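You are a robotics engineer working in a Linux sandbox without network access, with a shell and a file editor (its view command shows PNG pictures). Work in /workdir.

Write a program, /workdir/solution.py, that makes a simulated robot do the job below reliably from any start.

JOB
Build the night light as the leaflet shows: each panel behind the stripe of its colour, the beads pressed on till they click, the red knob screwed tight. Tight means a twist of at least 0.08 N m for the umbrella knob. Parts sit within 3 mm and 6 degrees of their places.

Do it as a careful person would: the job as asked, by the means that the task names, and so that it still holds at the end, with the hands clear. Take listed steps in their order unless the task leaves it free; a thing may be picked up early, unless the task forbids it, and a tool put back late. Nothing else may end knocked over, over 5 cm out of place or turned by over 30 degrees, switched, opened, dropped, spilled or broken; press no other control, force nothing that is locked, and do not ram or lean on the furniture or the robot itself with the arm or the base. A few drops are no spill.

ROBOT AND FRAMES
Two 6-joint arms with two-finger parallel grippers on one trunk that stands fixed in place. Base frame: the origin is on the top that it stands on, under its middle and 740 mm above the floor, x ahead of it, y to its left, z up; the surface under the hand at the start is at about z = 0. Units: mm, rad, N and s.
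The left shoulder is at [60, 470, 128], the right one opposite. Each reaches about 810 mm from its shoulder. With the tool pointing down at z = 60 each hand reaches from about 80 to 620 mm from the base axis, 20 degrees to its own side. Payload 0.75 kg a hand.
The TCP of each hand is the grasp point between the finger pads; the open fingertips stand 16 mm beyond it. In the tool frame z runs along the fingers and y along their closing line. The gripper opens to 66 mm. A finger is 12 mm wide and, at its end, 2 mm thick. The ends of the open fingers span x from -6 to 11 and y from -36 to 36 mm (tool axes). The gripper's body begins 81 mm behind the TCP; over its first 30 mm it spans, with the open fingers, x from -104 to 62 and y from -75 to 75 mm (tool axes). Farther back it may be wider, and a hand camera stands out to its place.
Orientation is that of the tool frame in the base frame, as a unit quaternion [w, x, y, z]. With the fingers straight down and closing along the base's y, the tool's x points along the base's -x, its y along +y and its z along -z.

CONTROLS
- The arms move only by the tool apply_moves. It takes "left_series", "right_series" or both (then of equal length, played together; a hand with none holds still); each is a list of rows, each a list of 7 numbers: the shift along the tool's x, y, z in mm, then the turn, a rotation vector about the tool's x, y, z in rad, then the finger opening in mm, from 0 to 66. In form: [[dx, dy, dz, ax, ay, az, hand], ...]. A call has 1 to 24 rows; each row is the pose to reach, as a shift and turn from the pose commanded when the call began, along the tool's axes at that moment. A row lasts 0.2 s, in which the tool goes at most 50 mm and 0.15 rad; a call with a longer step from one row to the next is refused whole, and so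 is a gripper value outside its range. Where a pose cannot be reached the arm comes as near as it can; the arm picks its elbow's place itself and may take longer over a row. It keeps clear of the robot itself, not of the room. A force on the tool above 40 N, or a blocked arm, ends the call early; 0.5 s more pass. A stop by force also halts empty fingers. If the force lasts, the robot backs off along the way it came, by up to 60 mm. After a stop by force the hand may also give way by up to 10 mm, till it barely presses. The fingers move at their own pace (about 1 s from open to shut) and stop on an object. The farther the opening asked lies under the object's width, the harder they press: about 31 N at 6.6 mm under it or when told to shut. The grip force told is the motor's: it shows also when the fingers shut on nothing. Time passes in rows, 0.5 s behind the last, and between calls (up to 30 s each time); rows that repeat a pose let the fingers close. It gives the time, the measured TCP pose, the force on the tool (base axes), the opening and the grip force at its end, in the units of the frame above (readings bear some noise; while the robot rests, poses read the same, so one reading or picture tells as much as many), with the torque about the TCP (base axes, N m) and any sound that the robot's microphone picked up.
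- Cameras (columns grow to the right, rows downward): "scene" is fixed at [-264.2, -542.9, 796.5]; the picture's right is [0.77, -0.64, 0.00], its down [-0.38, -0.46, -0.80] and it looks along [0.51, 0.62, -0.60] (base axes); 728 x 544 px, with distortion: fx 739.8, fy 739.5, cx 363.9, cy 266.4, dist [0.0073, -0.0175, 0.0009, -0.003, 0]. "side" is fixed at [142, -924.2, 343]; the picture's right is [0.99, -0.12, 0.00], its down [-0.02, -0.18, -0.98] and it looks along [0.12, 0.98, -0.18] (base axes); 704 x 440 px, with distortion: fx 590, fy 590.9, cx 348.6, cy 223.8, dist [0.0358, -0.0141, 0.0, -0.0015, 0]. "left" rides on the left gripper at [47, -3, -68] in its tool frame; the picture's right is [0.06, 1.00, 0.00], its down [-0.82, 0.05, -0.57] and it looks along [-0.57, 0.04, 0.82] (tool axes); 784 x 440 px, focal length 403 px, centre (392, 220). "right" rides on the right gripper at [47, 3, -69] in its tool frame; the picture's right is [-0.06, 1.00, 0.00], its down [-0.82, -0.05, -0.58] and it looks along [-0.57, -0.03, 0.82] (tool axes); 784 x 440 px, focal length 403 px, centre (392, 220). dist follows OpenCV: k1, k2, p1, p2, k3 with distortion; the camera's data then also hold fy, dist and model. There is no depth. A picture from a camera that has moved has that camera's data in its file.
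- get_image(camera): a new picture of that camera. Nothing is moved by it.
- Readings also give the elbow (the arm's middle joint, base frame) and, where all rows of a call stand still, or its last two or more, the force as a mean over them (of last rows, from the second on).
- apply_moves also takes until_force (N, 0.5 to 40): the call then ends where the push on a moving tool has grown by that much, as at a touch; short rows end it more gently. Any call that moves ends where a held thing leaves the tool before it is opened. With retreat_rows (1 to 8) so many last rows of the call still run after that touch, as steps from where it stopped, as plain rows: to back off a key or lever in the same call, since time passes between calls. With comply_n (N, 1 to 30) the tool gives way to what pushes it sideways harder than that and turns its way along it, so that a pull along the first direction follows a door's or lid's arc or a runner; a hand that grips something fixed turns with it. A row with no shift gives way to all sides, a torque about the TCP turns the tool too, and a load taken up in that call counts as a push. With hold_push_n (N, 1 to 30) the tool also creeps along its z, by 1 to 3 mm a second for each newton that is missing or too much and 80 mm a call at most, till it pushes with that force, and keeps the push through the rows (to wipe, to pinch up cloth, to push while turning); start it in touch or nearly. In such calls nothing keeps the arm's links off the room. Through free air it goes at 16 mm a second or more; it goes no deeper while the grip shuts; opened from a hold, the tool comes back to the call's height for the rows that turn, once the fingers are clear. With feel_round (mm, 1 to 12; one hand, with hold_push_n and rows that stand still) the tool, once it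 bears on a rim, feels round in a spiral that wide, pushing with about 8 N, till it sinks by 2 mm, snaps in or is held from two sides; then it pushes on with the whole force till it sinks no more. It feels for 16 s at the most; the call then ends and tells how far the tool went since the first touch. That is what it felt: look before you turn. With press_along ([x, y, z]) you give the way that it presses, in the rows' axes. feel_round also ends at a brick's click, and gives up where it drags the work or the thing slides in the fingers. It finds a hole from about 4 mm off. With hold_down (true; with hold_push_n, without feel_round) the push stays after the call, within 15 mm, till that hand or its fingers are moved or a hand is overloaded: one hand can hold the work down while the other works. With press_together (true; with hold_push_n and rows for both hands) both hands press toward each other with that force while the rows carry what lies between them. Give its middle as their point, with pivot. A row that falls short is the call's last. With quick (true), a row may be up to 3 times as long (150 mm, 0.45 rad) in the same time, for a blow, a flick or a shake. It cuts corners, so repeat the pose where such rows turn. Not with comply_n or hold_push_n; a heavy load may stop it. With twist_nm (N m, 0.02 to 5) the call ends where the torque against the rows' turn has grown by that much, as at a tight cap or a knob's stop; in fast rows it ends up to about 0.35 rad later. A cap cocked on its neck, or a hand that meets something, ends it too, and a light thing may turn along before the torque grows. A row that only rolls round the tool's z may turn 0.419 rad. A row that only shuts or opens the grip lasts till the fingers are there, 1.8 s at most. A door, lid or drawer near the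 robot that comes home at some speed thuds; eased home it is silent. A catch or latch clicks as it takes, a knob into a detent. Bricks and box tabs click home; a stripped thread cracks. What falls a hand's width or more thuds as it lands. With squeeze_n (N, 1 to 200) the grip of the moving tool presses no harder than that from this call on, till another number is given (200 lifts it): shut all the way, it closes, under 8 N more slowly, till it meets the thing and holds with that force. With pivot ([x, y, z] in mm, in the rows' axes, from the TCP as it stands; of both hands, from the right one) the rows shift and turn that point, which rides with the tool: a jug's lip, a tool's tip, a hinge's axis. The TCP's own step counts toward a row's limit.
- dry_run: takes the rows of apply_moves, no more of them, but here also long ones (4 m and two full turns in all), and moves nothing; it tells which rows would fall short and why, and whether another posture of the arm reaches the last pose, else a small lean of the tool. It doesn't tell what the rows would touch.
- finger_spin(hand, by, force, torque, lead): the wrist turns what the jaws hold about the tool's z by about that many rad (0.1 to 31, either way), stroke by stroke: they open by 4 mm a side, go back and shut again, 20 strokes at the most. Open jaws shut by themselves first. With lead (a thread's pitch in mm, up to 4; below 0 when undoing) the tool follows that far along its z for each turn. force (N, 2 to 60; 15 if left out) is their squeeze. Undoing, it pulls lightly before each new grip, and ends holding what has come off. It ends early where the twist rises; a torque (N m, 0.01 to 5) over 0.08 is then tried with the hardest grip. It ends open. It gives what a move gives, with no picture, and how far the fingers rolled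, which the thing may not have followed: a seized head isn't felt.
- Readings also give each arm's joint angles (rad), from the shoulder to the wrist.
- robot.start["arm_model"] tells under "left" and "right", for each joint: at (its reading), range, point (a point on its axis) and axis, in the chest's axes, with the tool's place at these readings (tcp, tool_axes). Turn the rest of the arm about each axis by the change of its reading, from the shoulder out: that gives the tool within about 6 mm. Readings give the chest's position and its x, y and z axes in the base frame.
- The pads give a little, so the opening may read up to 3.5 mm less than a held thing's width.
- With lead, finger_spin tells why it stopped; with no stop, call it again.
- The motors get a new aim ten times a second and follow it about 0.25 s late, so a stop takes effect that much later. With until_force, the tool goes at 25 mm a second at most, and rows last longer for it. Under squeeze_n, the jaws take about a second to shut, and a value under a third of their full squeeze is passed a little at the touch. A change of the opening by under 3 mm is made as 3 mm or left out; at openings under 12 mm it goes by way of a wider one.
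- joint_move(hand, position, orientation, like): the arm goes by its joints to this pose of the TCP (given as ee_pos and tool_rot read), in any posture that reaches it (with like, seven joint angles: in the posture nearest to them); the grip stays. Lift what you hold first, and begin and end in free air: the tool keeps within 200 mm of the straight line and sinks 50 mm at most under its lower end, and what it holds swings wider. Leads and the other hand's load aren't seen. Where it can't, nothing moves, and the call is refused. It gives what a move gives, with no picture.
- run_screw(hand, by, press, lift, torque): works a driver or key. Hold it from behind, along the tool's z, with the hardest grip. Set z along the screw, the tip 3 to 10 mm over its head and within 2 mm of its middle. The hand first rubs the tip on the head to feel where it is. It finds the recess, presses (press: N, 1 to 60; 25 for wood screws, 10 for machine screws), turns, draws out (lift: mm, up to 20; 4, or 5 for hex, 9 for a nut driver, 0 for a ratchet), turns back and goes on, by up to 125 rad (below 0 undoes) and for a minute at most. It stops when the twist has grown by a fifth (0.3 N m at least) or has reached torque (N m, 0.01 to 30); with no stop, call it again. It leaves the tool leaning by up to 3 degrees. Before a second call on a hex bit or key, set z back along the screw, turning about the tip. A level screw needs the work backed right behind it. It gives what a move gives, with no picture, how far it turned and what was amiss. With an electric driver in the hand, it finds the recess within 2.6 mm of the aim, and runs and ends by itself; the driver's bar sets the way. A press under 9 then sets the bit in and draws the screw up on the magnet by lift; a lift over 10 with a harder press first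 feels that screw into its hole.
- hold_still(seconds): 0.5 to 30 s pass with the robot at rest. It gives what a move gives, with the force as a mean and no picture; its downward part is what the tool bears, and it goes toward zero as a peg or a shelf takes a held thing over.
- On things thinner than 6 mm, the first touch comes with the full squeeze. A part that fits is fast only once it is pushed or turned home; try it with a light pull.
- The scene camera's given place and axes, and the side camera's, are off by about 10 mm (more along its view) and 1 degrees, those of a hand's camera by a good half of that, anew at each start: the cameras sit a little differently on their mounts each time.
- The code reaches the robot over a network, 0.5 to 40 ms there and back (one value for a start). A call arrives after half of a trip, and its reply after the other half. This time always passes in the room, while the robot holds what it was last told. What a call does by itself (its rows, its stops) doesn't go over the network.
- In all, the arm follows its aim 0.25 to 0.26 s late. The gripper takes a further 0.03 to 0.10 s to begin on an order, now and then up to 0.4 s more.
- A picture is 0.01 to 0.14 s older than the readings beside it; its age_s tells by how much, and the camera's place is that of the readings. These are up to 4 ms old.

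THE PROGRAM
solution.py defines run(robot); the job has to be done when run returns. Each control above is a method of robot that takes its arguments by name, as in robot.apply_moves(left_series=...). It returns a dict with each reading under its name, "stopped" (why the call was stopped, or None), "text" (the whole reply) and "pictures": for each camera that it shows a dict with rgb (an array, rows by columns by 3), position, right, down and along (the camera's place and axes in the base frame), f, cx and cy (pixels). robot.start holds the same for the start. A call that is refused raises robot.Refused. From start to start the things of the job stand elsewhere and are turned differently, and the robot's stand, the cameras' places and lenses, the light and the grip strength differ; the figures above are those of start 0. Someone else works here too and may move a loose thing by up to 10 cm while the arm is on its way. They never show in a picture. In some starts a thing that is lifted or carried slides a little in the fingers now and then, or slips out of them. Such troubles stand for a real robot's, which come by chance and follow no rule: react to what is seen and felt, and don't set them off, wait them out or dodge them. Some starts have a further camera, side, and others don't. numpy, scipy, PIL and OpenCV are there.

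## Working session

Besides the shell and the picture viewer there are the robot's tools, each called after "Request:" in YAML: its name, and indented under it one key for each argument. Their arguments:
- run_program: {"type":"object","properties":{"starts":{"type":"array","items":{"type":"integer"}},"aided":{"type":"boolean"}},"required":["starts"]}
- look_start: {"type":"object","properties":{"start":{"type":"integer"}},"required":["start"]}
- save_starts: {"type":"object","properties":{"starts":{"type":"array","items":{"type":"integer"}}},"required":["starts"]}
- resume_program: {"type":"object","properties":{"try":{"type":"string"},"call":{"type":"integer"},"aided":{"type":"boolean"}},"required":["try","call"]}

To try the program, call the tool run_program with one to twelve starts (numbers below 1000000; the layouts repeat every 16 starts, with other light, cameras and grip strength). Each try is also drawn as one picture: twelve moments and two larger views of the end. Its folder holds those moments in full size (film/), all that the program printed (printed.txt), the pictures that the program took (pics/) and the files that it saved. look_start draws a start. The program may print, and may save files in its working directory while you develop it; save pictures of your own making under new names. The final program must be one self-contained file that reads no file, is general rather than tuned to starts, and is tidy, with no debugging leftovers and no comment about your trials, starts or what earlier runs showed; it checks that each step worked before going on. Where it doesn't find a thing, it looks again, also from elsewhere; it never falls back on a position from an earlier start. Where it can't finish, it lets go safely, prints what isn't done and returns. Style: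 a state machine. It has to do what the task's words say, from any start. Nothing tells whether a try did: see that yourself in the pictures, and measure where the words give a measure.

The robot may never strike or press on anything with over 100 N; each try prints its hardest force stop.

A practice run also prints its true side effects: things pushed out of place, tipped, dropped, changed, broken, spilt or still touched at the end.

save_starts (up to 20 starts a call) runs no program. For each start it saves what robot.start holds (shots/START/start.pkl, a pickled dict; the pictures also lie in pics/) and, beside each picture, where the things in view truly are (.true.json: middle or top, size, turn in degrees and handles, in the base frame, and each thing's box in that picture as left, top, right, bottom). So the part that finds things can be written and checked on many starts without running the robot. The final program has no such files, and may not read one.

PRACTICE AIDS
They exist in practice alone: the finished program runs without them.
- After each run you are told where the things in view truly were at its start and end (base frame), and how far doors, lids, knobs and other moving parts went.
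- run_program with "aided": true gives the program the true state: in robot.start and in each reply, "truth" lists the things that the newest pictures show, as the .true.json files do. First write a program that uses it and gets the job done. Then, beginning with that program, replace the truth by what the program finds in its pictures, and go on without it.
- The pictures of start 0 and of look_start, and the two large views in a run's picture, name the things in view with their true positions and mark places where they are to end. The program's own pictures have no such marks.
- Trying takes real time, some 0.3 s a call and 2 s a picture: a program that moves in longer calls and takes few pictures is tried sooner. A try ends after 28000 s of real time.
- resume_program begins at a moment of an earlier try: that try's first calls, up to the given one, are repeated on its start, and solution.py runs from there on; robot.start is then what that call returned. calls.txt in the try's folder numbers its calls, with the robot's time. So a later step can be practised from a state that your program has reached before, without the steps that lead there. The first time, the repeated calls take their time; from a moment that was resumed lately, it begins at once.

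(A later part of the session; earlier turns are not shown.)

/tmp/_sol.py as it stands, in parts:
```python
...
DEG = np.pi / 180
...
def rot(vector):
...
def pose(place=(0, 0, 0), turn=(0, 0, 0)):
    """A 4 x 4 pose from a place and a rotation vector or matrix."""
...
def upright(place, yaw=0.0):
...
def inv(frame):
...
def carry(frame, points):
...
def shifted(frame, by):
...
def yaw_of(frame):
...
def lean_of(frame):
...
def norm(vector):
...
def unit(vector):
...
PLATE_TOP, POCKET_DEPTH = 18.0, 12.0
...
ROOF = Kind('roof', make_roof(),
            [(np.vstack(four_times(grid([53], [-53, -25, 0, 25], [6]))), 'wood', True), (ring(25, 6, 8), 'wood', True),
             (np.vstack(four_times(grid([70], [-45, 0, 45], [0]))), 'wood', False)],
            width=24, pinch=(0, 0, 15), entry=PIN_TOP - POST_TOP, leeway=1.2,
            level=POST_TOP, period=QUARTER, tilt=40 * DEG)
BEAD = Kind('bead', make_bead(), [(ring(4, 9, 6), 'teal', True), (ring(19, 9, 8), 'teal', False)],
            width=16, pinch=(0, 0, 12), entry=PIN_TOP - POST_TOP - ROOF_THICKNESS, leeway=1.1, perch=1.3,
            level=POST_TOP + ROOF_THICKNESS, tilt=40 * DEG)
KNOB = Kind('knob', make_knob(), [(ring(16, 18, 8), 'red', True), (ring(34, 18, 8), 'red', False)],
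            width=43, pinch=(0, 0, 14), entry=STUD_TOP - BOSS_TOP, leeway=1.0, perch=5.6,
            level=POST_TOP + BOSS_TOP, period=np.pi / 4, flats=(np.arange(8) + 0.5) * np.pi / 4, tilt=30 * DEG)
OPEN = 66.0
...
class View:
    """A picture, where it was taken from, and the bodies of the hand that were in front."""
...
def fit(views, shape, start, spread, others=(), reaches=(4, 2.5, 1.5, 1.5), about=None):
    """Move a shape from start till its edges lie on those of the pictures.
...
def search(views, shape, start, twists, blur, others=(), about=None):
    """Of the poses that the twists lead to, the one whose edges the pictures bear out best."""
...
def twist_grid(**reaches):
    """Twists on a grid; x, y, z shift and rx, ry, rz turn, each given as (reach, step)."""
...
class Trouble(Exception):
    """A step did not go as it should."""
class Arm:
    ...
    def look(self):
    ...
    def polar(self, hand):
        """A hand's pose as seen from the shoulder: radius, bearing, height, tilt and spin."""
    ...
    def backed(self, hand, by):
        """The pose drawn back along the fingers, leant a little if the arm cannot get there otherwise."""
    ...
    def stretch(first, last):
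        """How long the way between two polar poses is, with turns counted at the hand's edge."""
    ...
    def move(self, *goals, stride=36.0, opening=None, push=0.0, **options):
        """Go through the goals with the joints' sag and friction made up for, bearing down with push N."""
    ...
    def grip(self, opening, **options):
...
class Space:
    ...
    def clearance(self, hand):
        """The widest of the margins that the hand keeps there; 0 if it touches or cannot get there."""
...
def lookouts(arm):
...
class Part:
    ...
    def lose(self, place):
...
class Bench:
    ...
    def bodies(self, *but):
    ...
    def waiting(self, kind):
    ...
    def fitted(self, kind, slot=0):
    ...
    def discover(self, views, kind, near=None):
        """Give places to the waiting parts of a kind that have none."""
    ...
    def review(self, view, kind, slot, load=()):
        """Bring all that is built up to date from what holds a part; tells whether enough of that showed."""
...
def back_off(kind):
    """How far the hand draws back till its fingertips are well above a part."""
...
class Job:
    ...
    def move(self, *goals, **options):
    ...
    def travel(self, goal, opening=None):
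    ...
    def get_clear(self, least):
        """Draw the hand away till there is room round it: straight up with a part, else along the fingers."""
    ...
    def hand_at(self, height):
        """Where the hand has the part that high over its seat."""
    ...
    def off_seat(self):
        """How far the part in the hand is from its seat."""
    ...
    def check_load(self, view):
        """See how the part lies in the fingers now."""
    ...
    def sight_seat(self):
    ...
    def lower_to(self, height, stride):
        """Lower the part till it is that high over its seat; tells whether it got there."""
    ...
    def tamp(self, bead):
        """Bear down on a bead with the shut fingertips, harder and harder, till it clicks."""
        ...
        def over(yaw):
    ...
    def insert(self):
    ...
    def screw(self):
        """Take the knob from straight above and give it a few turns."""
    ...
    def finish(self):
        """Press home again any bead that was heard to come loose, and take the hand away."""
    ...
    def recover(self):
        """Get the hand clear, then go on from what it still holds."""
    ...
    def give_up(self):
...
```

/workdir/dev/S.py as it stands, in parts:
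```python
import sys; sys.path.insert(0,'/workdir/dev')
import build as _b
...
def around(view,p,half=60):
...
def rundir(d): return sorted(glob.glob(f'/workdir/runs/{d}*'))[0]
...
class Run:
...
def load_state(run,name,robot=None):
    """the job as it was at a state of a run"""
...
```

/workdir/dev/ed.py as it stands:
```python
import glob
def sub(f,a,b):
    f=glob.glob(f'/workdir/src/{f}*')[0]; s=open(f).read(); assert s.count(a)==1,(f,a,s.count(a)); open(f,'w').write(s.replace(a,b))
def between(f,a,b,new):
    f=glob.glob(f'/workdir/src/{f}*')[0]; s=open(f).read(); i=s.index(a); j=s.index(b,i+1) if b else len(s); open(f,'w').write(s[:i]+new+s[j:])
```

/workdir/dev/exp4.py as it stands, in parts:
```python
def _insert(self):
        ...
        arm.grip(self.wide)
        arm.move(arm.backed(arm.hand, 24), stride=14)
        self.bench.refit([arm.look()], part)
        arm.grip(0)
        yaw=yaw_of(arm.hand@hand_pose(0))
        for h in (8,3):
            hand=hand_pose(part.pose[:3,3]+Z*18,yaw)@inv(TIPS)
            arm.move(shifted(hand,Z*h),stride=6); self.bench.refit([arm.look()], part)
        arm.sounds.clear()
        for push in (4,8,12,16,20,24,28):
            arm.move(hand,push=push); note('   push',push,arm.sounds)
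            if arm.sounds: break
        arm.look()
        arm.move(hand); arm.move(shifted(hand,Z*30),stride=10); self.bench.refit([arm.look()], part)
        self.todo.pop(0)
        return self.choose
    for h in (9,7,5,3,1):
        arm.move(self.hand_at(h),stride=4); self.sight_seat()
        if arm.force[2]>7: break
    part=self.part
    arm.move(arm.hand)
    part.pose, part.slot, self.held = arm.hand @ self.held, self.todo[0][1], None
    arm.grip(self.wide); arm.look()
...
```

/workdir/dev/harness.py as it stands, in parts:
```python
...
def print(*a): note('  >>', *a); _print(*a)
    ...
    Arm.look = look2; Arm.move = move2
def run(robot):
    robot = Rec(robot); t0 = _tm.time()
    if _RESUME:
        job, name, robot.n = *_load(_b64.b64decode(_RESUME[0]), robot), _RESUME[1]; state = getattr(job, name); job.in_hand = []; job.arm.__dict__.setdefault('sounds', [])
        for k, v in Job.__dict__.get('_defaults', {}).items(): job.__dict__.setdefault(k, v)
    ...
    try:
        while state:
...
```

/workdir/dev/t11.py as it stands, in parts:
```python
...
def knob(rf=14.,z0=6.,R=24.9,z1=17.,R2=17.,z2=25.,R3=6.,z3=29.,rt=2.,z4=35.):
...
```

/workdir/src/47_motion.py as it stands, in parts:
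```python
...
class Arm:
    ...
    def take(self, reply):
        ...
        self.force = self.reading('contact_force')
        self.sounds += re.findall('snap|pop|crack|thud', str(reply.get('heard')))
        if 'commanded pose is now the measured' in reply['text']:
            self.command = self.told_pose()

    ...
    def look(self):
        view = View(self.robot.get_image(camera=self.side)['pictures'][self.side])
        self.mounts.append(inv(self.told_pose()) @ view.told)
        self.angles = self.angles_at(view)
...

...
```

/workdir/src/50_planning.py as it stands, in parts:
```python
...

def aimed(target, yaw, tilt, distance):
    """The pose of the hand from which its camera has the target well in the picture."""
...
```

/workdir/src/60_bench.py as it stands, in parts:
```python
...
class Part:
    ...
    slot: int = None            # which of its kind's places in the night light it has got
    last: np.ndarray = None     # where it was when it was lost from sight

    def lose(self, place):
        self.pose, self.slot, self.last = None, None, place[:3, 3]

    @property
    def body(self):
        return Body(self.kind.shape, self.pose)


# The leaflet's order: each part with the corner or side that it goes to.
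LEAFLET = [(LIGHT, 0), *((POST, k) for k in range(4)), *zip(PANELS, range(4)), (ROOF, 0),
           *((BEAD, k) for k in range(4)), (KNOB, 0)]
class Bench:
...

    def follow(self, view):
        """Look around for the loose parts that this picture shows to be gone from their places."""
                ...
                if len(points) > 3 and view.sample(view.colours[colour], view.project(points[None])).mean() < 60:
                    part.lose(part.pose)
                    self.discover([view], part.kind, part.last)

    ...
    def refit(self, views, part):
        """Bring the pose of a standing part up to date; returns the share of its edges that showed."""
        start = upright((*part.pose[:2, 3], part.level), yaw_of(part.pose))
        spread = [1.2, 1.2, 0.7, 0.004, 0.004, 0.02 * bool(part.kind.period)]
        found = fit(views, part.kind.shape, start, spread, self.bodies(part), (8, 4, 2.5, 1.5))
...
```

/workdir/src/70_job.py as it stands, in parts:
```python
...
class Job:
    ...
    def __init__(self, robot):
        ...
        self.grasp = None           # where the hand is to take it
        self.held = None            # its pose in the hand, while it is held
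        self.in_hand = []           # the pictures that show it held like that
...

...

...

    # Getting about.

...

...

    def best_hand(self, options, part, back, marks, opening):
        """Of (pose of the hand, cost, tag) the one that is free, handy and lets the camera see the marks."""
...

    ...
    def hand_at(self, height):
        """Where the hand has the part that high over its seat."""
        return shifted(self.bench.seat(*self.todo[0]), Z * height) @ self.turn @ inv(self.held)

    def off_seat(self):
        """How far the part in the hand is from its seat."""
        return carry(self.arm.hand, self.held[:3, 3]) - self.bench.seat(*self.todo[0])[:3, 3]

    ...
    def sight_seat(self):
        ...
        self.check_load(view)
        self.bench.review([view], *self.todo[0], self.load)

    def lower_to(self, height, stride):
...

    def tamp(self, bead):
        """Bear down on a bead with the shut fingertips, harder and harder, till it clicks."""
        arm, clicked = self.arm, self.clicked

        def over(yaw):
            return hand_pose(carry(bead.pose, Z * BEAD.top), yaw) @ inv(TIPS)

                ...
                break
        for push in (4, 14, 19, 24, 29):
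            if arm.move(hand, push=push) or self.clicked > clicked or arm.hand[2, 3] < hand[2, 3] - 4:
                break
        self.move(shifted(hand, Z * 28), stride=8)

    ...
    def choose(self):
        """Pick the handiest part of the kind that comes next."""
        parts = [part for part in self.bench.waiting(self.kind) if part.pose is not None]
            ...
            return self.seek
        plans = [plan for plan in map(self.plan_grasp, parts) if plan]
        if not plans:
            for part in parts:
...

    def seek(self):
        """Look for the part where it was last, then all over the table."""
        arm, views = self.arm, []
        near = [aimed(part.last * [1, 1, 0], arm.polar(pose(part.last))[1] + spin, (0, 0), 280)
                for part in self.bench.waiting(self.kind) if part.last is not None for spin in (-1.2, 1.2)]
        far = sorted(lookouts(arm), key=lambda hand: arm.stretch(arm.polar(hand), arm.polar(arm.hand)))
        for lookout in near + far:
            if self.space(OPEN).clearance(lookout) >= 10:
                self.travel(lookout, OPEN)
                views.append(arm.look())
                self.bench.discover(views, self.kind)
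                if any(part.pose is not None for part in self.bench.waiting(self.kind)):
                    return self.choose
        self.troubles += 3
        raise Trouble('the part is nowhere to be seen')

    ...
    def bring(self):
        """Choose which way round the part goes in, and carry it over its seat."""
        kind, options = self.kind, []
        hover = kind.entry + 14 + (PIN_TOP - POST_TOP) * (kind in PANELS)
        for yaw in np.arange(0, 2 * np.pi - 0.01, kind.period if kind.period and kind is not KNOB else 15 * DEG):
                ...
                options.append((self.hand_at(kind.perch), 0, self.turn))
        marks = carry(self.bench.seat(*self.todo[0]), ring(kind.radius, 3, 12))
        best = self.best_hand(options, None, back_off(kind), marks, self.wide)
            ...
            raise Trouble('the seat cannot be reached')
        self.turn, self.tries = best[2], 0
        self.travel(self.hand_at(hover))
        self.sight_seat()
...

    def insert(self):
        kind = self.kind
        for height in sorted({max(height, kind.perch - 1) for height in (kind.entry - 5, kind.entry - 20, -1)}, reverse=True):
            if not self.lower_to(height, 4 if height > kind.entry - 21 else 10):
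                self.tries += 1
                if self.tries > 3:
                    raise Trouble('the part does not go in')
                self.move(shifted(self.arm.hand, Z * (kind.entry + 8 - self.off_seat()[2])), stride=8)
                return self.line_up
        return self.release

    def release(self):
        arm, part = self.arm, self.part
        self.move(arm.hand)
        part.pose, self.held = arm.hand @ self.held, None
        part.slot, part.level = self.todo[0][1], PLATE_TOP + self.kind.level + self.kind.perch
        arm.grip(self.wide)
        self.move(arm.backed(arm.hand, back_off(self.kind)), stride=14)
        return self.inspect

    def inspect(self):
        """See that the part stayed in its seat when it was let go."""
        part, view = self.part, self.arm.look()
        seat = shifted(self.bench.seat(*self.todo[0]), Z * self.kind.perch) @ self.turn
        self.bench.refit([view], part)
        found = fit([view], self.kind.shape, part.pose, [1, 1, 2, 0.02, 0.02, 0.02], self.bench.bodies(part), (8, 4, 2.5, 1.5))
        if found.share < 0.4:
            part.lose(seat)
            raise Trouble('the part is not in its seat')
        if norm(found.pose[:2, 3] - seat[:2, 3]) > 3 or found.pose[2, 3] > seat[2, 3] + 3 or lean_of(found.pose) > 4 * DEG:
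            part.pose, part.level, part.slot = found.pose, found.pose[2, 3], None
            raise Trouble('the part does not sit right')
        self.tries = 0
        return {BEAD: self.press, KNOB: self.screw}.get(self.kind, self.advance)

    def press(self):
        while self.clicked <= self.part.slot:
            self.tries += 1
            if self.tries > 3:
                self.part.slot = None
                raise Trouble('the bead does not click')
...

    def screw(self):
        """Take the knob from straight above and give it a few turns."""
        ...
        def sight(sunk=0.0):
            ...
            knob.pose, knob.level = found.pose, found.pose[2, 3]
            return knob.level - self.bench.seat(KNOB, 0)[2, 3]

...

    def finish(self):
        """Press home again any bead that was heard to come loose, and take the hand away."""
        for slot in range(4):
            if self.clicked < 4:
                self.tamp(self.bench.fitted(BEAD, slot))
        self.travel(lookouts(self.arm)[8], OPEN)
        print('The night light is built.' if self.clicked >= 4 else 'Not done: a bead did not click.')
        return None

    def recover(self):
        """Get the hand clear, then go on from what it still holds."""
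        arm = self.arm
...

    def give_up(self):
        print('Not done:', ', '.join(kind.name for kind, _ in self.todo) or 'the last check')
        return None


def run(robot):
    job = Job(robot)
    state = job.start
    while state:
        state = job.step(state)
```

```bash
cd /workdir/dev && cat > /tmp/e4.py <<'E'
import sys; sys.path.insert(0,'/workdir/dev')
from ed import *
sub('60',"""    last: np.ndarray = None     # where it was when it was lost from sight
""","""    last: np.ndarray = None     # where it was when it was lost from sight
    fast: bool = False          # whether it was heard to click
""")
sub('60',"""        start = upright((*part.pose[:2, 3], part.level), yaw_of(part.pose))
        spread""","""        start = part.pose if lean_of(part.pose) > 2 * DEG else upright((*part.pose[:2, 3], part.level), yaw_of(part.pose))
        spread""")
sub('60',"""    def follow(self""","""    def hints(self, kind):
        \"\"\"Places near which to look first for a part that has none.\"\"\"
        racks = [frame[:3, 3] for shape, frame in self.fixtures if shape is kind.rack]
        return [part.last for part in self.waiting(kind) if part.last is not None] + ([np.mean(racks, 0)] if racks else [])

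    def follow(self""")
sub('50',"""def aimed(""","""def around(hand, target, distance):
    \"\"\"Poses that look at the target from all sides, first those across the hand's present view.\"\"\"
    return [aimed(target, yaw_of(hand) + turn * DEG, (0, -15 * DEG), distance) for turn in (90, -90, 0, 45, -45, 135, -135, 180)]


def aimed(""")
sub('47',"""        self.sounds += re.findall('snap|pop|crack|thud', str(reply.get('heard')))
""","""        self.listen(reply)
""")
sub('47',"""    @property
    def hand(self)""","""    def listen(self, reply):
        self.sounds += re.findall('snap|pop|crack|thud', str(reply.get('heard')))

    @property
    def hand(self)""")
sub('47',"""        view = View(self.robot.get_image(camera=self.side)['pictures'][self.side])
""","""        reply = self.robot.get_image(camera=self.side)
        self.listen(reply)
        view = View(reply['pictures'][self.side])
""")
sub('70',"""        self.held = None            # its pose""","""        self.origin = None          # where it stood
        self.held = None            # its pose""")
between('70',"    @property\n    def clicked","    # Getting about.",'''    @property
    def seat(self):
        """Where the part is aimed: at its seat, and after two misses at one side of it after another."""
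        aside = rot(Z * self.tries * 120 * DEG) @ X * self.kind.leeway * (self.tries > 1)
        return shifted(self.bench.seat(*self.todo[0]), aside)

''')
sub('70',"""    def best_hand(""","""    def look_from(self, lookouts, most):
        \"\"\"Pictures from so many of the lookouts, skipping those that cannot be reached.\"\"\"
        space = self.space(OPEN)
        for lookout in itertools.islice((hand for hand in lookouts if space.clearance(hand) >= 10), most):
            self.travel(lookout, OPEN)
            yield self.arm.look()

    def best_hand(""")
sub('70',"return shifted(self.bench.seat(*self.todo[0]), Z * height) @","return shifted(self.seat, Z * height) @")
sub('70',"self.held[:3, 3]) - self.bench.seat(*self.todo[0])[:3, 3]","self.held[:3, 3]) - self.seat[:3, 3]")
sub('70',"""        self.bench.review([view], *self.todo[0], self.load)
""","""        return self.bench.review(view, *self.todo[0], self.load)

    def peek(self, hover):
        \"\"\"The roof hides its seat: hold it back so that the camera sees past its edge.\"\"\"
        hand = self.hand_at(hover)
        for back in (90, 130):
            aside = shifted(hand, unit(hand[:3, 0] * [1, 1, 0]) * back)
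            if self.space().clearance(aside) >= 10:
                self.travel(aside)
                if self.sight_seat():
                    return
""")
between('70',"    def tamp(","        def over(yaw)",'''    def tamp(self, bead):
        """Bear down on a bead with the shut fingertips, harder and harder, till it clicks."""
        arm = self.arm

''')
sub('70',"""        for push in (4, 14, 19, 24, 29):
            if arm.move(hand, push=push) or self.clicked > clicked or arm.hand[2, 3] < hand[2, 3] - 4:
                break
""","""        arm.sounds.clear()
        for push in (4, 14, 19, 24, 29):
            stopped = arm.move(hand, push=push)
            bead.fast = 'snap' in arm.sounds
            if stopped or bead.fast or arm.hand[2, 3] < hand[2, 3] - 4:
                break
""")
sub('70',"""        plans = [plan for plan in map(self.plan_grasp, parts) if plan]
""","""        parts = [part for part in parts if part.level != self.kind.rest] or parts
        plans = [plan for plan in map(self.plan_grasp, parts) if plan]
""")
sub('70','"""Pick the handiest part of the kind that comes next."""','"""Pick the handiest part of the kind that comes next; first one that sits badly in the seat."""')
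between('70','''        arm, views = self.arm, []
        near =''',"        self.troubles += 3\n        raise Trouble('the part is nowhere",'''        arm, views = self.arm, []
        near = [self.look_from(around(arm.hand, hint * [1, 1, 0], 280), 2) for hint in self.bench.hints(self.kind)]
        far = sorted(lookouts(arm), key=lambda hand: arm.stretch(arm.polar(hand), arm.polar(arm.hand)))
        for view in itertools.chain(*near, self.look_from(far, len(far))):
            views.append(view)
            self.bench.discover(views, self.kind)
            if any(part.pose is not None for part in self.bench.waiting(self.kind)):
                return self.choose
''')
sub('70',"""        part.lose(part.pose)
        self.check_load(view)""","""        self.origin = part.pose
        part.lose(part.pose)
        arm.sounds.clear()
        self.check_load(view)""")
sub('70',"""        kind, options = self.kind, []
        hover""","""        kind, options, self.tries = self.kind, [], 0
        hover""")
sub('70',"marks = carry(self.bench.seat(*self.todo[0]), ring","marks = carry(self.seat, ring")
sub('70',"""        self.turn, self.tries = best[2], 0
""","""        self.turn = best[2]
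        if kind is ROOF:
            self.peek(hover)
""")
between('70',"    def insert(","    def screw(",'''    def insert(self):
        kind = self.kind
        for height in sorted({max(height, kind.perch - 1) for height in (kind.entry - 5, kind.entry - 20, -1)}, reverse=True):
            went = self.lower_to(height, 4 if height > kind.entry - 21 else 10)
            if kind is BEAD and 'snap' in self.arm.sounds:
                self.part.fast = True
                break
            if not went:
                self.tries += 1
                if self.tries > 4:
                    raise Trouble('the part does not go in')
                self.move(shifted(self.arm.hand, Z * (kind.entry + 8 - self.off_seat()[2])), stride=8)
                return self.line_up
        return self.release

    def release(self):
        arm, part = self.arm, self.part
        self.move(arm.hand)
        part.pose, self.held, self.tries = arm.hand @ self.held, None, 0
        part.slot, part.level = self.todo[0][1], PLATE_TOP + self.kind.level + self.kind.perch
        arm.grip(self.wide)
        self.move(arm.backed(arm.hand, back_off(self.kind)), stride=14)
        return self.inspect

    def inspect(self):
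        """See that the part stayed in its seat when it was let go; in doubt, look from other sides too."""
        part, kind = self.part, self.kind
        sides = self.look_from(around(self.arm.hand, carry(part.pose, Z * 0.8 * kind.top), 200), 3)
        for view in itertools.chain([self.arm.look()], sides):
            self.bench.review(view, *self.todo[0])
            seat = upright(self.seat[:3, 3] + Z * kind.perch, yaw_of(part.pose))
            found = locate_over(view, kind, seat, self.bench.bodies(part))
            off = found.pose[:3, 3] - seat[:3, 3]
            sits = found.share > 0.5 and norm(off[:2]) < 2.5 and abs(off[2]) < 3 and lean_of(found.pose) < 4 * DEG
            if sits or part.fast:
                part.pose = found.pose if sits else seat
                return {BEAD: self.press, KNOB: self.screw}.get(kind, self.advance)
        if found.share < 0.5:
            part.lose(seat)
            raise Trouble('the part is not in its seat')
        part.pose, part.level, part.slot = found.pose, found.pose[2, 3], None
        raise Trouble('the part does not sit right')

    def press(self):
        while not self.part.fast and self.tries < 3:
            self.tries += 1
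            self.tamp(self.part)
        self.part.level = PLATE_TOP + BEAD.level
        return self.advance

''')
sub('70',"return knob.level - self.bench.seat(KNOB, 0)[2, 3]","return knob.level - self.seat[2, 3]")
between('70',"    def finish(","    def recover(",'''    def finish(self):
        """Press once more on any bead that did not click, and take the hand away."""
        beads = [self.bench.fitted(BEAD, slot) for slot in range(4)]
        for bead in beads:
            if not bead.fast:
                self.tamp(bead)
        self.travel(lookouts(self.arm)[8], OPEN)
        print('The night light is built.' if all(bead.fast for bead in beads) else 'Not done: a bead did not click.')
        return None

''')
between('70',"    def give_up(","def run(",'''    def give_up(self):
        """Put what the hand holds back where it came from, or else down where it is, and take the hand away."""
        print('Not done:', ', '.join(kind.name for kind, _ in self.todo) or 'a bead may not have clicked')
        if self.held is not None:
            try:
                self.travel(shifted(self.origin @ inv(self.held), Z * 25))
                self.move(self.origin @ inv(self.held), stride=5)
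            except (Trouble, self.robot.Refused):
                space, hand = self.space(), self.arm.hand
                while space.clearance(shifted(hand, -Z * 3)):
                    hand = shifted(hand, -Z * 3)
                self.arm.move(hand, stride=10)
            self.arm.grip(self.wide)
            self.held = None
        if self.bench is not None:
            self.get_clear(40)
        return None


''')
open('/workdir/src/37_finder.py','a').write('''

def locate_over(view, kind, seat, others):
    """Fit a part that should be in its seat, but may be stuck above it."""
    turn = 0.02 * bool(kind.period)
    seated = fit([view], kind.shape, seat, [1, 1, 0.8, 0.005, 0.005, turn], others, (8, 4, 2.5, 1.5))
    start = search([view], kind.shape, shifted(seat, Z * 7), twist_grid(x=(3, 1), y=(3, 1), z=(9, 1)), 1.5, others)
    free = fit([view], kind.shape, start, [2, 2, 2, 0.03, 0.03, 2 * turn], others, (5, 3, 2, 1.5))
    return free if free.share > seated.share + 0.1 else seated
''')
E
python3 /tmp/e4.py && python3 build.py dev && cat > t25.py <<'E'
from S import *
for run in sys.argv[1:]:
  r=Run(run); T=open(rundir(run)+'/trace.txt').read().splitlines()
  for n,s in [(int(l.split()[1]),l.split()[4]) for l in T if l.startswith('==')]:
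    if s!='inspect' or n>480: continue
    job=load_state(run,f'{n}_{s}'); b=job.bench; v=r.view(n+1); job.tries=0; part=job.part
    ok=b.review(v,*job.todo[0]); seat=upright(job.seat[:3,3]+Z*job.kind.perch,yaw_of(part.pose)); f=locate_over(v,job.kind,seat,b.bodies(part))
    g=locate_over(v,job.kind,shifted(seat,-Z*6),b.bodies(part))
    print(n,job.kind.name,ok,round(f.share,2),f.count,f.pose[:3,3]-seat[:3,3],round(lean_of(f.pose)/DEG,1),'| if 6 high:',round(g.share,2),g.pose[:3,3]-seat[:3,3])
E
python3 t25.py 020_start5 020_start6
```

```text
1879 lines
57 light True 0.87 164 [-0.08 -0.52 -0.06] 0.3 | if 6 high: 0.87 [ 0.07 -0.67 -0.39]
91 post True 0.79 378 [ 0.27 -0.2   0.24] 0.2 | if 6 high: 0.79 [ 0.28 -0.19  0.33]
127 post True 0.82 341 [-0.09  0.25  0.14] 0.1 | if 6 high: 0.82 [-0.1   0.26  0.25]
152 post True 0.77 378 [-0.08 -0.02  0.01] 0.1 | if 6 high: 0.77 [-0.08 -0.02  0.05]
177 post True 0.71 379 [ 0.12 -0.02  0.08] 0.2 | if 6 high: 0.71 [ 0.12 -0.02  0.16]
208 blue panel True 0.93 55 [-0.07 -0.66  0.05] 0.1 | if 6 high: 0.96 [-0.06 -0.93  0.46]
238 green panel True 0.92 62 [ 0.12 -0.22  0.76] 0.2 | if 6 high: 0.89 [-0.    0.36 -5.5 ]
271 yellow panel True 0.87 67 [ 0.31 -0.46  0.07] 0.1 | if 6 high: 0.73 [ 0.46 -0.37 -5.17]
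298 pink panel True 0.88 68 [-0.57 -0.48  1.41] 0.3 | if 6 high: 0.75 [-0.02  0.23 -5.57]
56 light True 0.88 164 [ 0.18 -0.81 -0.07] 0.3 | if 6 high: 0.88 [ 0.19 -0.75 -0.06]
100 post True 0.83 332 [ 0.59 -0.15  0.03] 0.1 | if 6 high: 0.82 [ 0.6  -0.15  0.08]
125 post True 0.81 329 [0.11 0.14 0.25] 0.1 | if 6 high: 0.81 [0.1  0.14 0.39]
153 post True 0.81 329 [ 0.17 -0.11 -0.37] 0.1 | if 6 high: 0.81 [ 0.19 -0.12 -0.44]
187 post True 0.77 335 [ 0.49 -0.03 -0.05] 0.1 | if 6 high: 0.77 [ 0.5  -0.03 -0.02]
218 blue panel True 0.94 52 [0.04 1.29 2.34] 0.3 | if 6 high: 0.84 [ 0.41 -0.38 -5.64]
264 green panel True 0.87 55 [-0.56 -0.24  2.09] 0.4 | if 6 high: 0.87 [-0.56 -0.24  2.09]
317 yellow panel True 0.93 46 [0.61 0.13 0.52] 0.1 | if 6 high: 0.85 [-0.02  0.48 -5.72]
351 pink panel True 0.83 48 [0.65 0.22 0.33] 0.2 | if 6 high: 0.89 [-2.84  0.02  4.01]
377 roof True 0.9 236 [-0.18  0.15  0.82] 0.2 | if 6 high: 0.9 [-0.18  0.15  0.82]
404 bead True 0.9 52 [-0.7   0.36 -0.18] 0.1 | if 6 high: 0.96 [-0.44  0.29 -1.05]
439 bead True 0.98 52 [ 0.26 -0.07 -0.01] 0.1 | if 6 high: 0.79 [ 1.14 -1.47 -4.78]
471 bead True 1.0 52 [ 0.31  1.08 -0.4 ] 0.1 | if 6 high: 1.0 [ 0.37  1.05 -0.49]
```

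Request:
run_program:
  starts: [33,34,35,36,37,38]

```text
start 33: the program ran to its end; ended at 361 s after 359 calls; force stops 0; side effects: none; picture: runs/021_start33/film.png
truly, at the start (base frame, mm): battery light middle [105.0, 133.0, 21.0], turned 27.0 degrees; corner post middle [222.0, 315.0, 64.0], turned -90.0 degrees; corner post middle [274.0, 315.0, 64.0], turned -90.0 degrees; corner post middle [326.0, 315.0, 64.0], turned -90.0 degrees; corner post middle [378.0, 315.0, 64.0], turned -90.0 degrees; side panel middle [321.0, 410.0, 48.0], turned -90.0 degrees; side panel middle [237.0, 410.0, 48.0], turned -90.0 degrees; side panel middle [363.0, 410.0, 48.0], turned -90.0 degrees; side panel middle [279.0, 410.0, 48.0], turned -90.0 degrees; roof plate middle [386.0, -17.0, 15.0], turned 90.0 degrees; cap bead middle [155.0, 296.0, 9.0], turned -121.0 degrees; cap bead middle [178.0, 250.0, 9.0], turned 36.0 degrees; cap bead middle [182.0, 87.0, 9.0], turned -100.0 degrees; cap bead middle [165.0, 202.0, 9.0], turned 27.0 degrees; umbrella knob middle [161.0, -38.0, 18.0], turned -102.0 degrees; paint case middle [310.0, -445.0, 26.0], turned -90.0 degrees
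truly, at the end (base frame, mm): battery light middle [300.0, 174.0, 30.0], turned 74.0 degrees; corner post middle [341.0, 223.0, 67.0], turned -89.0 degrees; corner post middle [257.0, 221.0, 67.0], turned -89.0 degrees; corner post middle [259.0, 136.0, 74.0], turned -89.0 degrees; corner post middle [342.0, 137.0, 74.0], turned -89.0 degrees; side panel middle [342.0, 179.0, 67.0], turned 90.0 degrees; side panel middle [300.0, 222.0, 64.0], turned 0.0 degrees; side panel middle [363.0, 410.0, 48.0], turned -90.0 degrees; side panel middle [164.0, 135.0, 2.0], turned 123.0 degrees; roof plate middle [386.0, -17.0, 15.0], turned 90.0 degrees; cap bead middle [155.0, 296.0, 9.0], turned -121.0 degrees; cap bead middle [178.0, 250.0, 9.0], turned 36.0 degrees; cap bead middle [182.0, 87.0, 9.0], turned -100.0 degrees; cap bead middle [165.0, 202.0, 9.0], turned 27.0 degrees; umbrella knob middle [161.0, -38.0, 18.0], turned -102.0 degrees; paint case middle [310.0, -445.0, 26.0], turned -90.0 degrees
yellow panel, insert: the part does not go in
yellow panel, bring: the seat cannot be reached
yellow panel, bring: the seat cannot be reached
yellow panel, bring: the seat cannot be reached
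yellow panel, bring: the seat cannot be reached
yellow panel, bring: the seat cannot be reached
yellow panel, bring: the seat cannot be reached
yellow panel, bring: the seat cannot be reached
Not done: yellow panel, pink panel, roof, bead, bead, bead, bead, knob
left 8 calls 359 sim 361.3 real 558

start 34: the program ran to its end; ended at 518 s after 453 calls; force stops 0; side effects: none; picture: runs/021_start34/film.png
truly, at the start (base frame, mm): battery light middle [209.0, 111.0, 21.0], turned 148.0 degrees; corner post middle [222.0, 365.0, 64.0], turned -90.0 degrees; corner post middle [274.0, 365.0, 64.0], turned -90.0 degrees; corner post middle [326.0, 365.0, 64.0], turned -90.0 degrees; corner post middle [378.0, 365.0, 64.0], turned -90.0 degrees; side panel middle [321.0, 460.0, 48.0], turned -90.0 degrees; side panel middle [237.0, 460.0, 48.0], turned -90.0 degrees; side panel middle [363.0, 460.0, 48.0], turned -90.0 degrees; side panel middle [279.0, 460.0, 48.0], turned -90.0 degrees; roof plate middle [350.0, 13.0, 15.0], turned 24.0 degrees; cap bead middle [127.0, 343.0, 9.0], turned 121.0 degrees; cap bead middle [196.0, 266.0, 9.0], turned -102.0 degrees; cap bead middle [145.0, 197.0, 9.0], turned -96.0 degrees; cap bead middle [140.0, 259.0, 9.0], turned 72.0 degrees; umbrella knob middle [136.0, 40.0, 18.0], turned -103.0 degrees; paint case middle [310.0, -395.0, 26.0], turned -90.0 degrees
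truly, at the end (base frame, mm): battery light middle [300.0, 234.0, 26.0], turned 179.0 degrees; corner post middle [341.0, 277.0, 66.0], turned -90.0 degrees; corner post middle [257.0, 276.0, 66.0], turned -90.0 degrees; corner post middle [257.0, 192.0, 66.0], turned -90.0 degrees; corner post middle [342.0, 193.0, 66.0], turned -90.0 degrees; side panel middle [341.0, 235.0, 63.0], turned 90.0 degrees; side panel middle [299.0, 277.0, 63.0], turned 0.0 degrees; side panel middle [299.0, 193.0, 63.0], turned 0.0 degrees; side panel middle [257.0, 234.0, 63.0], turned -90.0 degrees; roof plate middle [300.0, 235.0, 123.0], turned 0.0 degrees; cap bead middle [257.0, 277.0, 123.0], turned 165.0 degrees; cap bead middle [196.0, 256.0, 9.0], turned -96.0 degrees; cap bead middle [324.0, 281.0, 122.0], turned -98.0 degrees; cap bead middle [341.0, 277.0, 123.0], turned 147.0 degrees; umbrella knob middle [136.0, 40.0, 18.0], turned -103.0 degrees; night light base middle [299.0, 234.0, 9.0], turned -90.0 degrees
bead, inspect: the part is not in its seat
bead, bring: there is no free way
bead, bring: there is no free way
bead, bring: there is no free way
bead, bring: there is no free way
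bead, bring: there is no free way
bead, bring: there is no free way
bead, bring: there is no free way
bead, bring: there is no free way
Not done: bead, bead, knob
left 3 calls 453 sim 518.1 real 729

start 35: the program ran to its end; ended at 363 s after 351 calls; force stops 1, the hardest at 47 N; side effects: none; picture: runs/021_start35/film.png
truly, at the start (base frame, mm): battery light middle [137.0, 156.0, 21.0], turned -86.0 degrees; corner post middle [222.0, 315.0, 64.0], turned -90.0 degrees; corner post middle [274.0, 315.0, 64.0], turned -90.0 degrees; corner post middle [326.0, 315.0, 64.0], turned -90.0 degrees; corner post middle [378.0, 315.0, 64.0], turned -90.0 degrees; side panel middle [321.0, 410.0, 48.0], turned -90.0 degrees; side panel middle [237.0, 410.0, 48.0], turned -90.0 degrees; side panel middle [363.0, 410.0, 48.0], turned -90.0 degrees; side panel middle [279.0, 410.0, 48.0], turned -90.0 degrees; roof plate middle [360.0, -39.0, 15.0], turned -38.0 degrees; cap bead middle [138.0, 293.0, 9.0], turned 159.0 degrees; cap bead middle [176.0, 253.0, 9.0], turned -82.0 degrees; cap bead middle [183.0, 148.0, 9.0], turned -63.0 degrees; cap bead middle [184.0, 105.0, 9.0], turned -95.0 degrees; umbrella knob middle [223.0, 37.0, 18.0], turned -109.0 degrees; paint case middle [310.0, -445.0, 26.0], turned -90.0 degrees
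truly, at the end (base frame, mm): battery light middle [300.0, 185.0, 26.0], turned -56.0 degrees; corner post middle [343.0, 282.0, 26.0], turned 90.0 degrees; corner post middle [247.0, 285.0, 26.0], turned 95.0 degrees; corner post middle [259.0, 142.0, 66.0], turned -91.0 degrees; corner post middle [343.0, 143.0, 66.0], turned -89.0 degrees; side panel middle [342.0, 184.0, 63.0], turned 91.0 degrees; side panel middle [298.0, 265.0, 23.0], turned 0.0 degrees; side panel middle [363.0, 410.0, 48.0], turned -90.0 degrees; side panel middle [196.0, 149.0, 18.0], turned -5.0 degrees; roof plate middle [360.0, -39.0, 15.0], turned -38.0 degrees; cap bead middle [138.0, 293.0, 9.0], turned 159.0 degrees; cap bead middle [176.0, 253.0, 9.0], turned -82.0 degrees; cap bead middle [183.0, 148.0, 9.0], turned -63.0 degrees; cap bead middle [184.0, 105.0, 9.0], turned -96.0 degrees; umbrella knob middle [223.0, 37.0, 18.0], turned -109.0 degrees; paint case middle [310.0, -445.0, 26.0], turned -90.0 degrees
yellow panel, inspect: the part does not sit right
yellow panel, insert: the move was stopped (stopped in row 8 (left hand): the force on the tool passed its limit at 47 N (the readings are from after the stop); the commanded pose is now the measured one)
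yellow panel, bring: the seat cannot be reached
yellow panel, bring: the seat cannot be reached
yellow panel, bring: the seat cannot be reached
yellow panel, bring: the seat cannot be reached
yellow panel, bring: the seat cannot be reached
yellow panel, bring: the seat cannot be reached
Not done: yellow panel, pink panel, roof, bead, bead, bead, bead, knob
left 8 calls 351 sim 363.5 real 533

start 36: the program ran to its end; ended at 329 s after 330 calls; force stops 1, the hardest at 50 N; side effects: light yellow is still touched; picture: runs/021_start36/film.png
truly, at the start (base frame, mm): battery light middle [107.0, 82.0, 21.0], turned -42.0 degrees; corner post middle [222.0, 315.0, 64.0], turned -90.0 degrees; corner post middle [274.0, 315.0, 64.0], turned -90.0 degrees; corner post middle [326.0, 315.0, 64.0], turned -90.0 degrees; corner post middle [378.0, 315.0, 64.0], turned -90.0 degrees; side panel middle [321.0, 410.0, 48.0], turned -90.0 degrees; side panel middle [237.0, 410.0, 48.0], turned -90.0 degrees; side panel middle [363.0, 410.0, 48.0], turned -90.0 degrees; side panel middle [279.0, 410.0, 48.0], turned -90.0 degrees; roof plate middle [355.0, -53.0, 15.0], turned -103.0 degrees; cap bead middle [162.0, 251.0, 9.0], turned -113.0 degrees; cap bead middle [152.0, 144.0, 9.0], turned 88.0 degrees; cap bead middle [293.0, 78.0, 9.0], turned -87.0 degrees; cap bead middle [177.0, 61.0, 9.0], turned -84.0 degrees; umbrella knob middle [208.0, 6.0, 18.0], turned -100.0 degrees; paint case middle [310.0, -445.0, 26.0], turned -90.0 degrees
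truly, at the end (base frame, mm): battery light middle [300.0, 187.0, 30.0], turned -56.0 degrees; corner post middle [344.0, 235.0, 69.0], turned -90.0 degrees; corner post middle [258.0, 234.0, 67.0], turned -90.0 degrees; corner post middle [258.0, 148.0, 73.0], turned -90.0 degrees; corner post middle [341.0, 147.0, 73.0], turned -90.0 degrees; side panel middle [342.0, 189.0, 67.0], turned 89.0 degrees; side panel middle [300.0, 234.0, 64.0], turned 0.0 degrees; side panel middle [363.0, 410.0, 48.0], turned -90.0 degrees; side panel middle [281.0, 332.0, 51.0], turned -23.0 degrees; roof plate middle [355.0, -53.0, 15.0], turned -103.0 degrees; cap bead middle [162.0, 251.0, 9.0], turned -113.0 degrees; cap bead middle [152.0, 144.0, 9.0], turned 88.0 degrees; cap bead middle [293.0, 78.0, 9.0], turned -87.0 degrees; cap bead middle [177.0, 61.0, 9.0], turned -84.0 degrees; umbrella knob middle [208.0, 6.0, 18.0], turned -100.0 degrees; paint case middle [310.0, -445.0, 26.0], turned -90.0 degrees
yellow panel, insert: the move was stopped (stopped in row 7 (left hand): the force on the tool passed its limit at 50 N (the readings are from after the stop); the commanded pose is now the measured one)
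yellow panel, bring: the seat cannot be reached
yellow panel, bring: the seat cannot be reached
yellow panel, bring: the seat cannot be reached
yellow panel, bring: the seat cannot be reached
yellow panel, bring: the seat cannot be reached
yellow panel, bring: the seat cannot be reached
yellow panel, bring: the seat cannot be reached
Not done: yellow panel, pink panel, roof, bead, bead, bead, bead, knob
yellow panel, give_up: the move was stopped (stopped in row 4 (left hand): the arm was blocked (forearm on something outside); the commanded pose is now the measured one)
left 8 calls 330 sim 329.4 real 486

start 37: the program ran to its end; ended at 727 s after 527 calls; force stops 0; side effects: none; picture: runs/021_start37/film.png
truly, at the start (base frame, mm): battery light middle [142.0, 75.0, 21.0], turned -85.0 degrees; corner post middle [222.0, 315.0, 64.0], turned -90.0 degrees; corner post middle [274.0, 315.0, 64.0], turned -90.0 degrees; corner post middle [326.0, 315.0, 64.0], turned -90.0 degrees; corner post middle [378.0, 315.0, 64.0], turned -90.0 degrees; side panel middle [321.0, 410.0, 48.0], turned -90.0 degrees; side panel middle [237.0, 410.0, 48.0], turned -90.0 degrees; side panel middle [363.0, 410.0, 48.0], turned -90.0 degrees; side panel middle [279.0, 410.0, 48.0], turned -90.0 degrees; roof plate middle [476.0, -53.0, 15.0], turned -103.0 degrees; cap bead middle [138.0, 249.0, 9.0], turned -83.0 degrees; cap bead middle [177.0, 236.0, 9.0], turned -61.0 degrees; cap bead middle [148.0, 165.0, 9.0], turned 156.0 degrees; cap bead middle [268.0, 71.0, 9.0], turned -82.0 degrees; umbrella knob middle [225.0, -12.0, 18.0], turned 126.0 degrees; paint case middle [310.0, -445.0, 26.0], turned -90.0 degrees
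truly, at the end (base frame, mm): battery light middle [300.0, 185.0, 26.0], turned -54.0 degrees; corner post middle [410.0, 228.0, 16.0], turned -90.0 degrees; corner post middle [259.0, 230.0, 66.0], turned -90.0 degrees; corner post middle [246.0, 135.0, 72.0], turned -89.0 degrees; corner post middle [411.0, 141.0, 16.0], turned -90.0 degrees; side panel middle [424.0, 184.0, 13.0], turned -90.0 degrees; side panel middle [307.0, 280.0, 19.0], turned -1.0 degrees; side panel middle [310.0, 137.0, 60.0], turned 166.0 degrees; side panel middle [256.0, 186.0, 69.0], turned -95.0 degrees; roof plate middle [298.0, 187.0, 130.0], turned -88.0 degrees; cap bead middle [138.0, 249.0, 9.0], turned -83.0 degrees; cap bead middle [177.0, 236.0, 9.0], turned -61.0 degrees; cap bead middle [148.0, 165.0, 9.0], turned 156.0 degrees; cap bead middle [268.0, 71.0, 9.0], turned -82.0 degrees; umbrella knob middle [225.0, -12.0, 18.0], turned 126.0 degrees; paint case middle [310.0, -445.0, 26.0], turned -90.0 degrees
pink panel, inspect: the part does not sit right
roof, inspect: the part does not sit right
roof, inspect: the part is not in its seat
roof, seek: the part is nowhere to be seen
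roof, seek: the part is nowhere to be seen
Not done: roof, bead, bead, bead, bead, knob
left 6 calls 527 sim 726.6 real 956

start 38: the program ran to its end; ended at 481 s after 517 calls; force stops 3, the hardest at 48 N; side effects: light blue is still touched; picture: runs/021_start38/film.png
truly, at the start (base frame, mm): battery light middle [135.0, 112.0, 21.0], turned -79.0 degrees; corner post middle [222.0, 315.0, 64.0], turned -90.0 degrees; corner post middle [274.0, 315.0, 64.0], turned -90.0 degrees; corner post middle [326.0, 315.0, 64.0], turned -90.0 degrees; corner post middle [378.0, 315.0, 64.0], turned -90.0 degrees; side panel middle [321.0, 410.0, 48.0], turned -90.0 degrees; side panel middle [237.0, 410.0, 48.0], turned -90.0 degrees; side panel middle [363.0, 410.0, 48.0], turned -90.0 degrees; side panel middle [279.0, 410.0, 48.0], turned -90.0 degrees; roof plate middle [313.0, -85.0, 15.0], turned -80.0 degrees; cap bead middle [139.0, 195.0, 9.0], turned 108.0 degrees; cap bead middle [157.0, 231.0, 9.0], turned 12.0 degrees; cap bead middle [294.0, 48.0, 9.0], turned -105.0 degrees; cap bead middle [205.0, 39.0, 9.0], turned -70.0 degrees; umbrella knob middle [144.0, 32.0, 18.0], turned 157.0 degrees; paint case middle [310.0, -445.0, 26.0], turned -90.0 degrees
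truly, at the end (base frame, mm): battery light middle [301.0, 187.0, 26.0], turned -54.0 degrees; corner post middle [343.0, 228.0, 66.0], turned -90.0 degrees; corner post middle [259.0, 228.0, 66.0], turned -90.0 degrees; corner post middle [259.0, 144.0, 66.0], turned -90.0 degrees; corner post middle [343.0, 144.0, 66.0], turned -90.0 degrees; side panel middle [329.0, 379.0, 53.0], turned -169.0 degrees; side panel middle [237.0, 410.0, 48.0], turned -90.0 degrees; side panel middle [363.0, 410.0, 48.0], turned -90.0 degrees; side panel middle [279.0, 410.0, 48.0], turned -90.0 degrees; roof plate middle [313.0, -85.0, 15.0], turned -80.0 degrees; cap bead middle [139.0, 195.0, 9.0], turned 108.0 degrees; cap bead middle [157.0, 231.0, 9.0], turned 12.0 degrees; cap bead middle [294.0, 48.0, 9.0], turned -105.0 degrees; cap bead middle [205.0, 39.0, 9.0], turned -70.0 degrees; umbrella knob middle [144.0, 32.0, 18.0], turned 157.0 degrees; paint case middle [310.0, -445.0, 26.0], turned -90.0 degrees
blue panel, insert: the part does not go in
blue panel, insert: the move was stopped (stopped in row 4 (left hand): the force on the tool passed its limit at 40 N (the readings are from after the stop); the commanded pose is now the measured one)
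blue panel, insert: the move was stopped (stopped in row 8 (left hand): the force on the tool passed its limit at 48 N (the readings are from after the stop); the commanded pose is now the measured one)
blue panel, insert: the move was stopped (stopped in row 7 (left hand): the force on the tool passed its limit at 48 N (the readings are from after the stop); the commanded pose is now the measured one)
blue panel, bring: the seat cannot be reached
blue panel, bring: the seat cannot be reached
blue panel, bring: the seat cannot be reached
blue panel, bring: the seat cannot be reached
Not done: blue panel, green panel, yellow panel, pink panel, roof, bead, bead, bead, bead, knob
left 10 calls 517 sim 480.6 real 728
```

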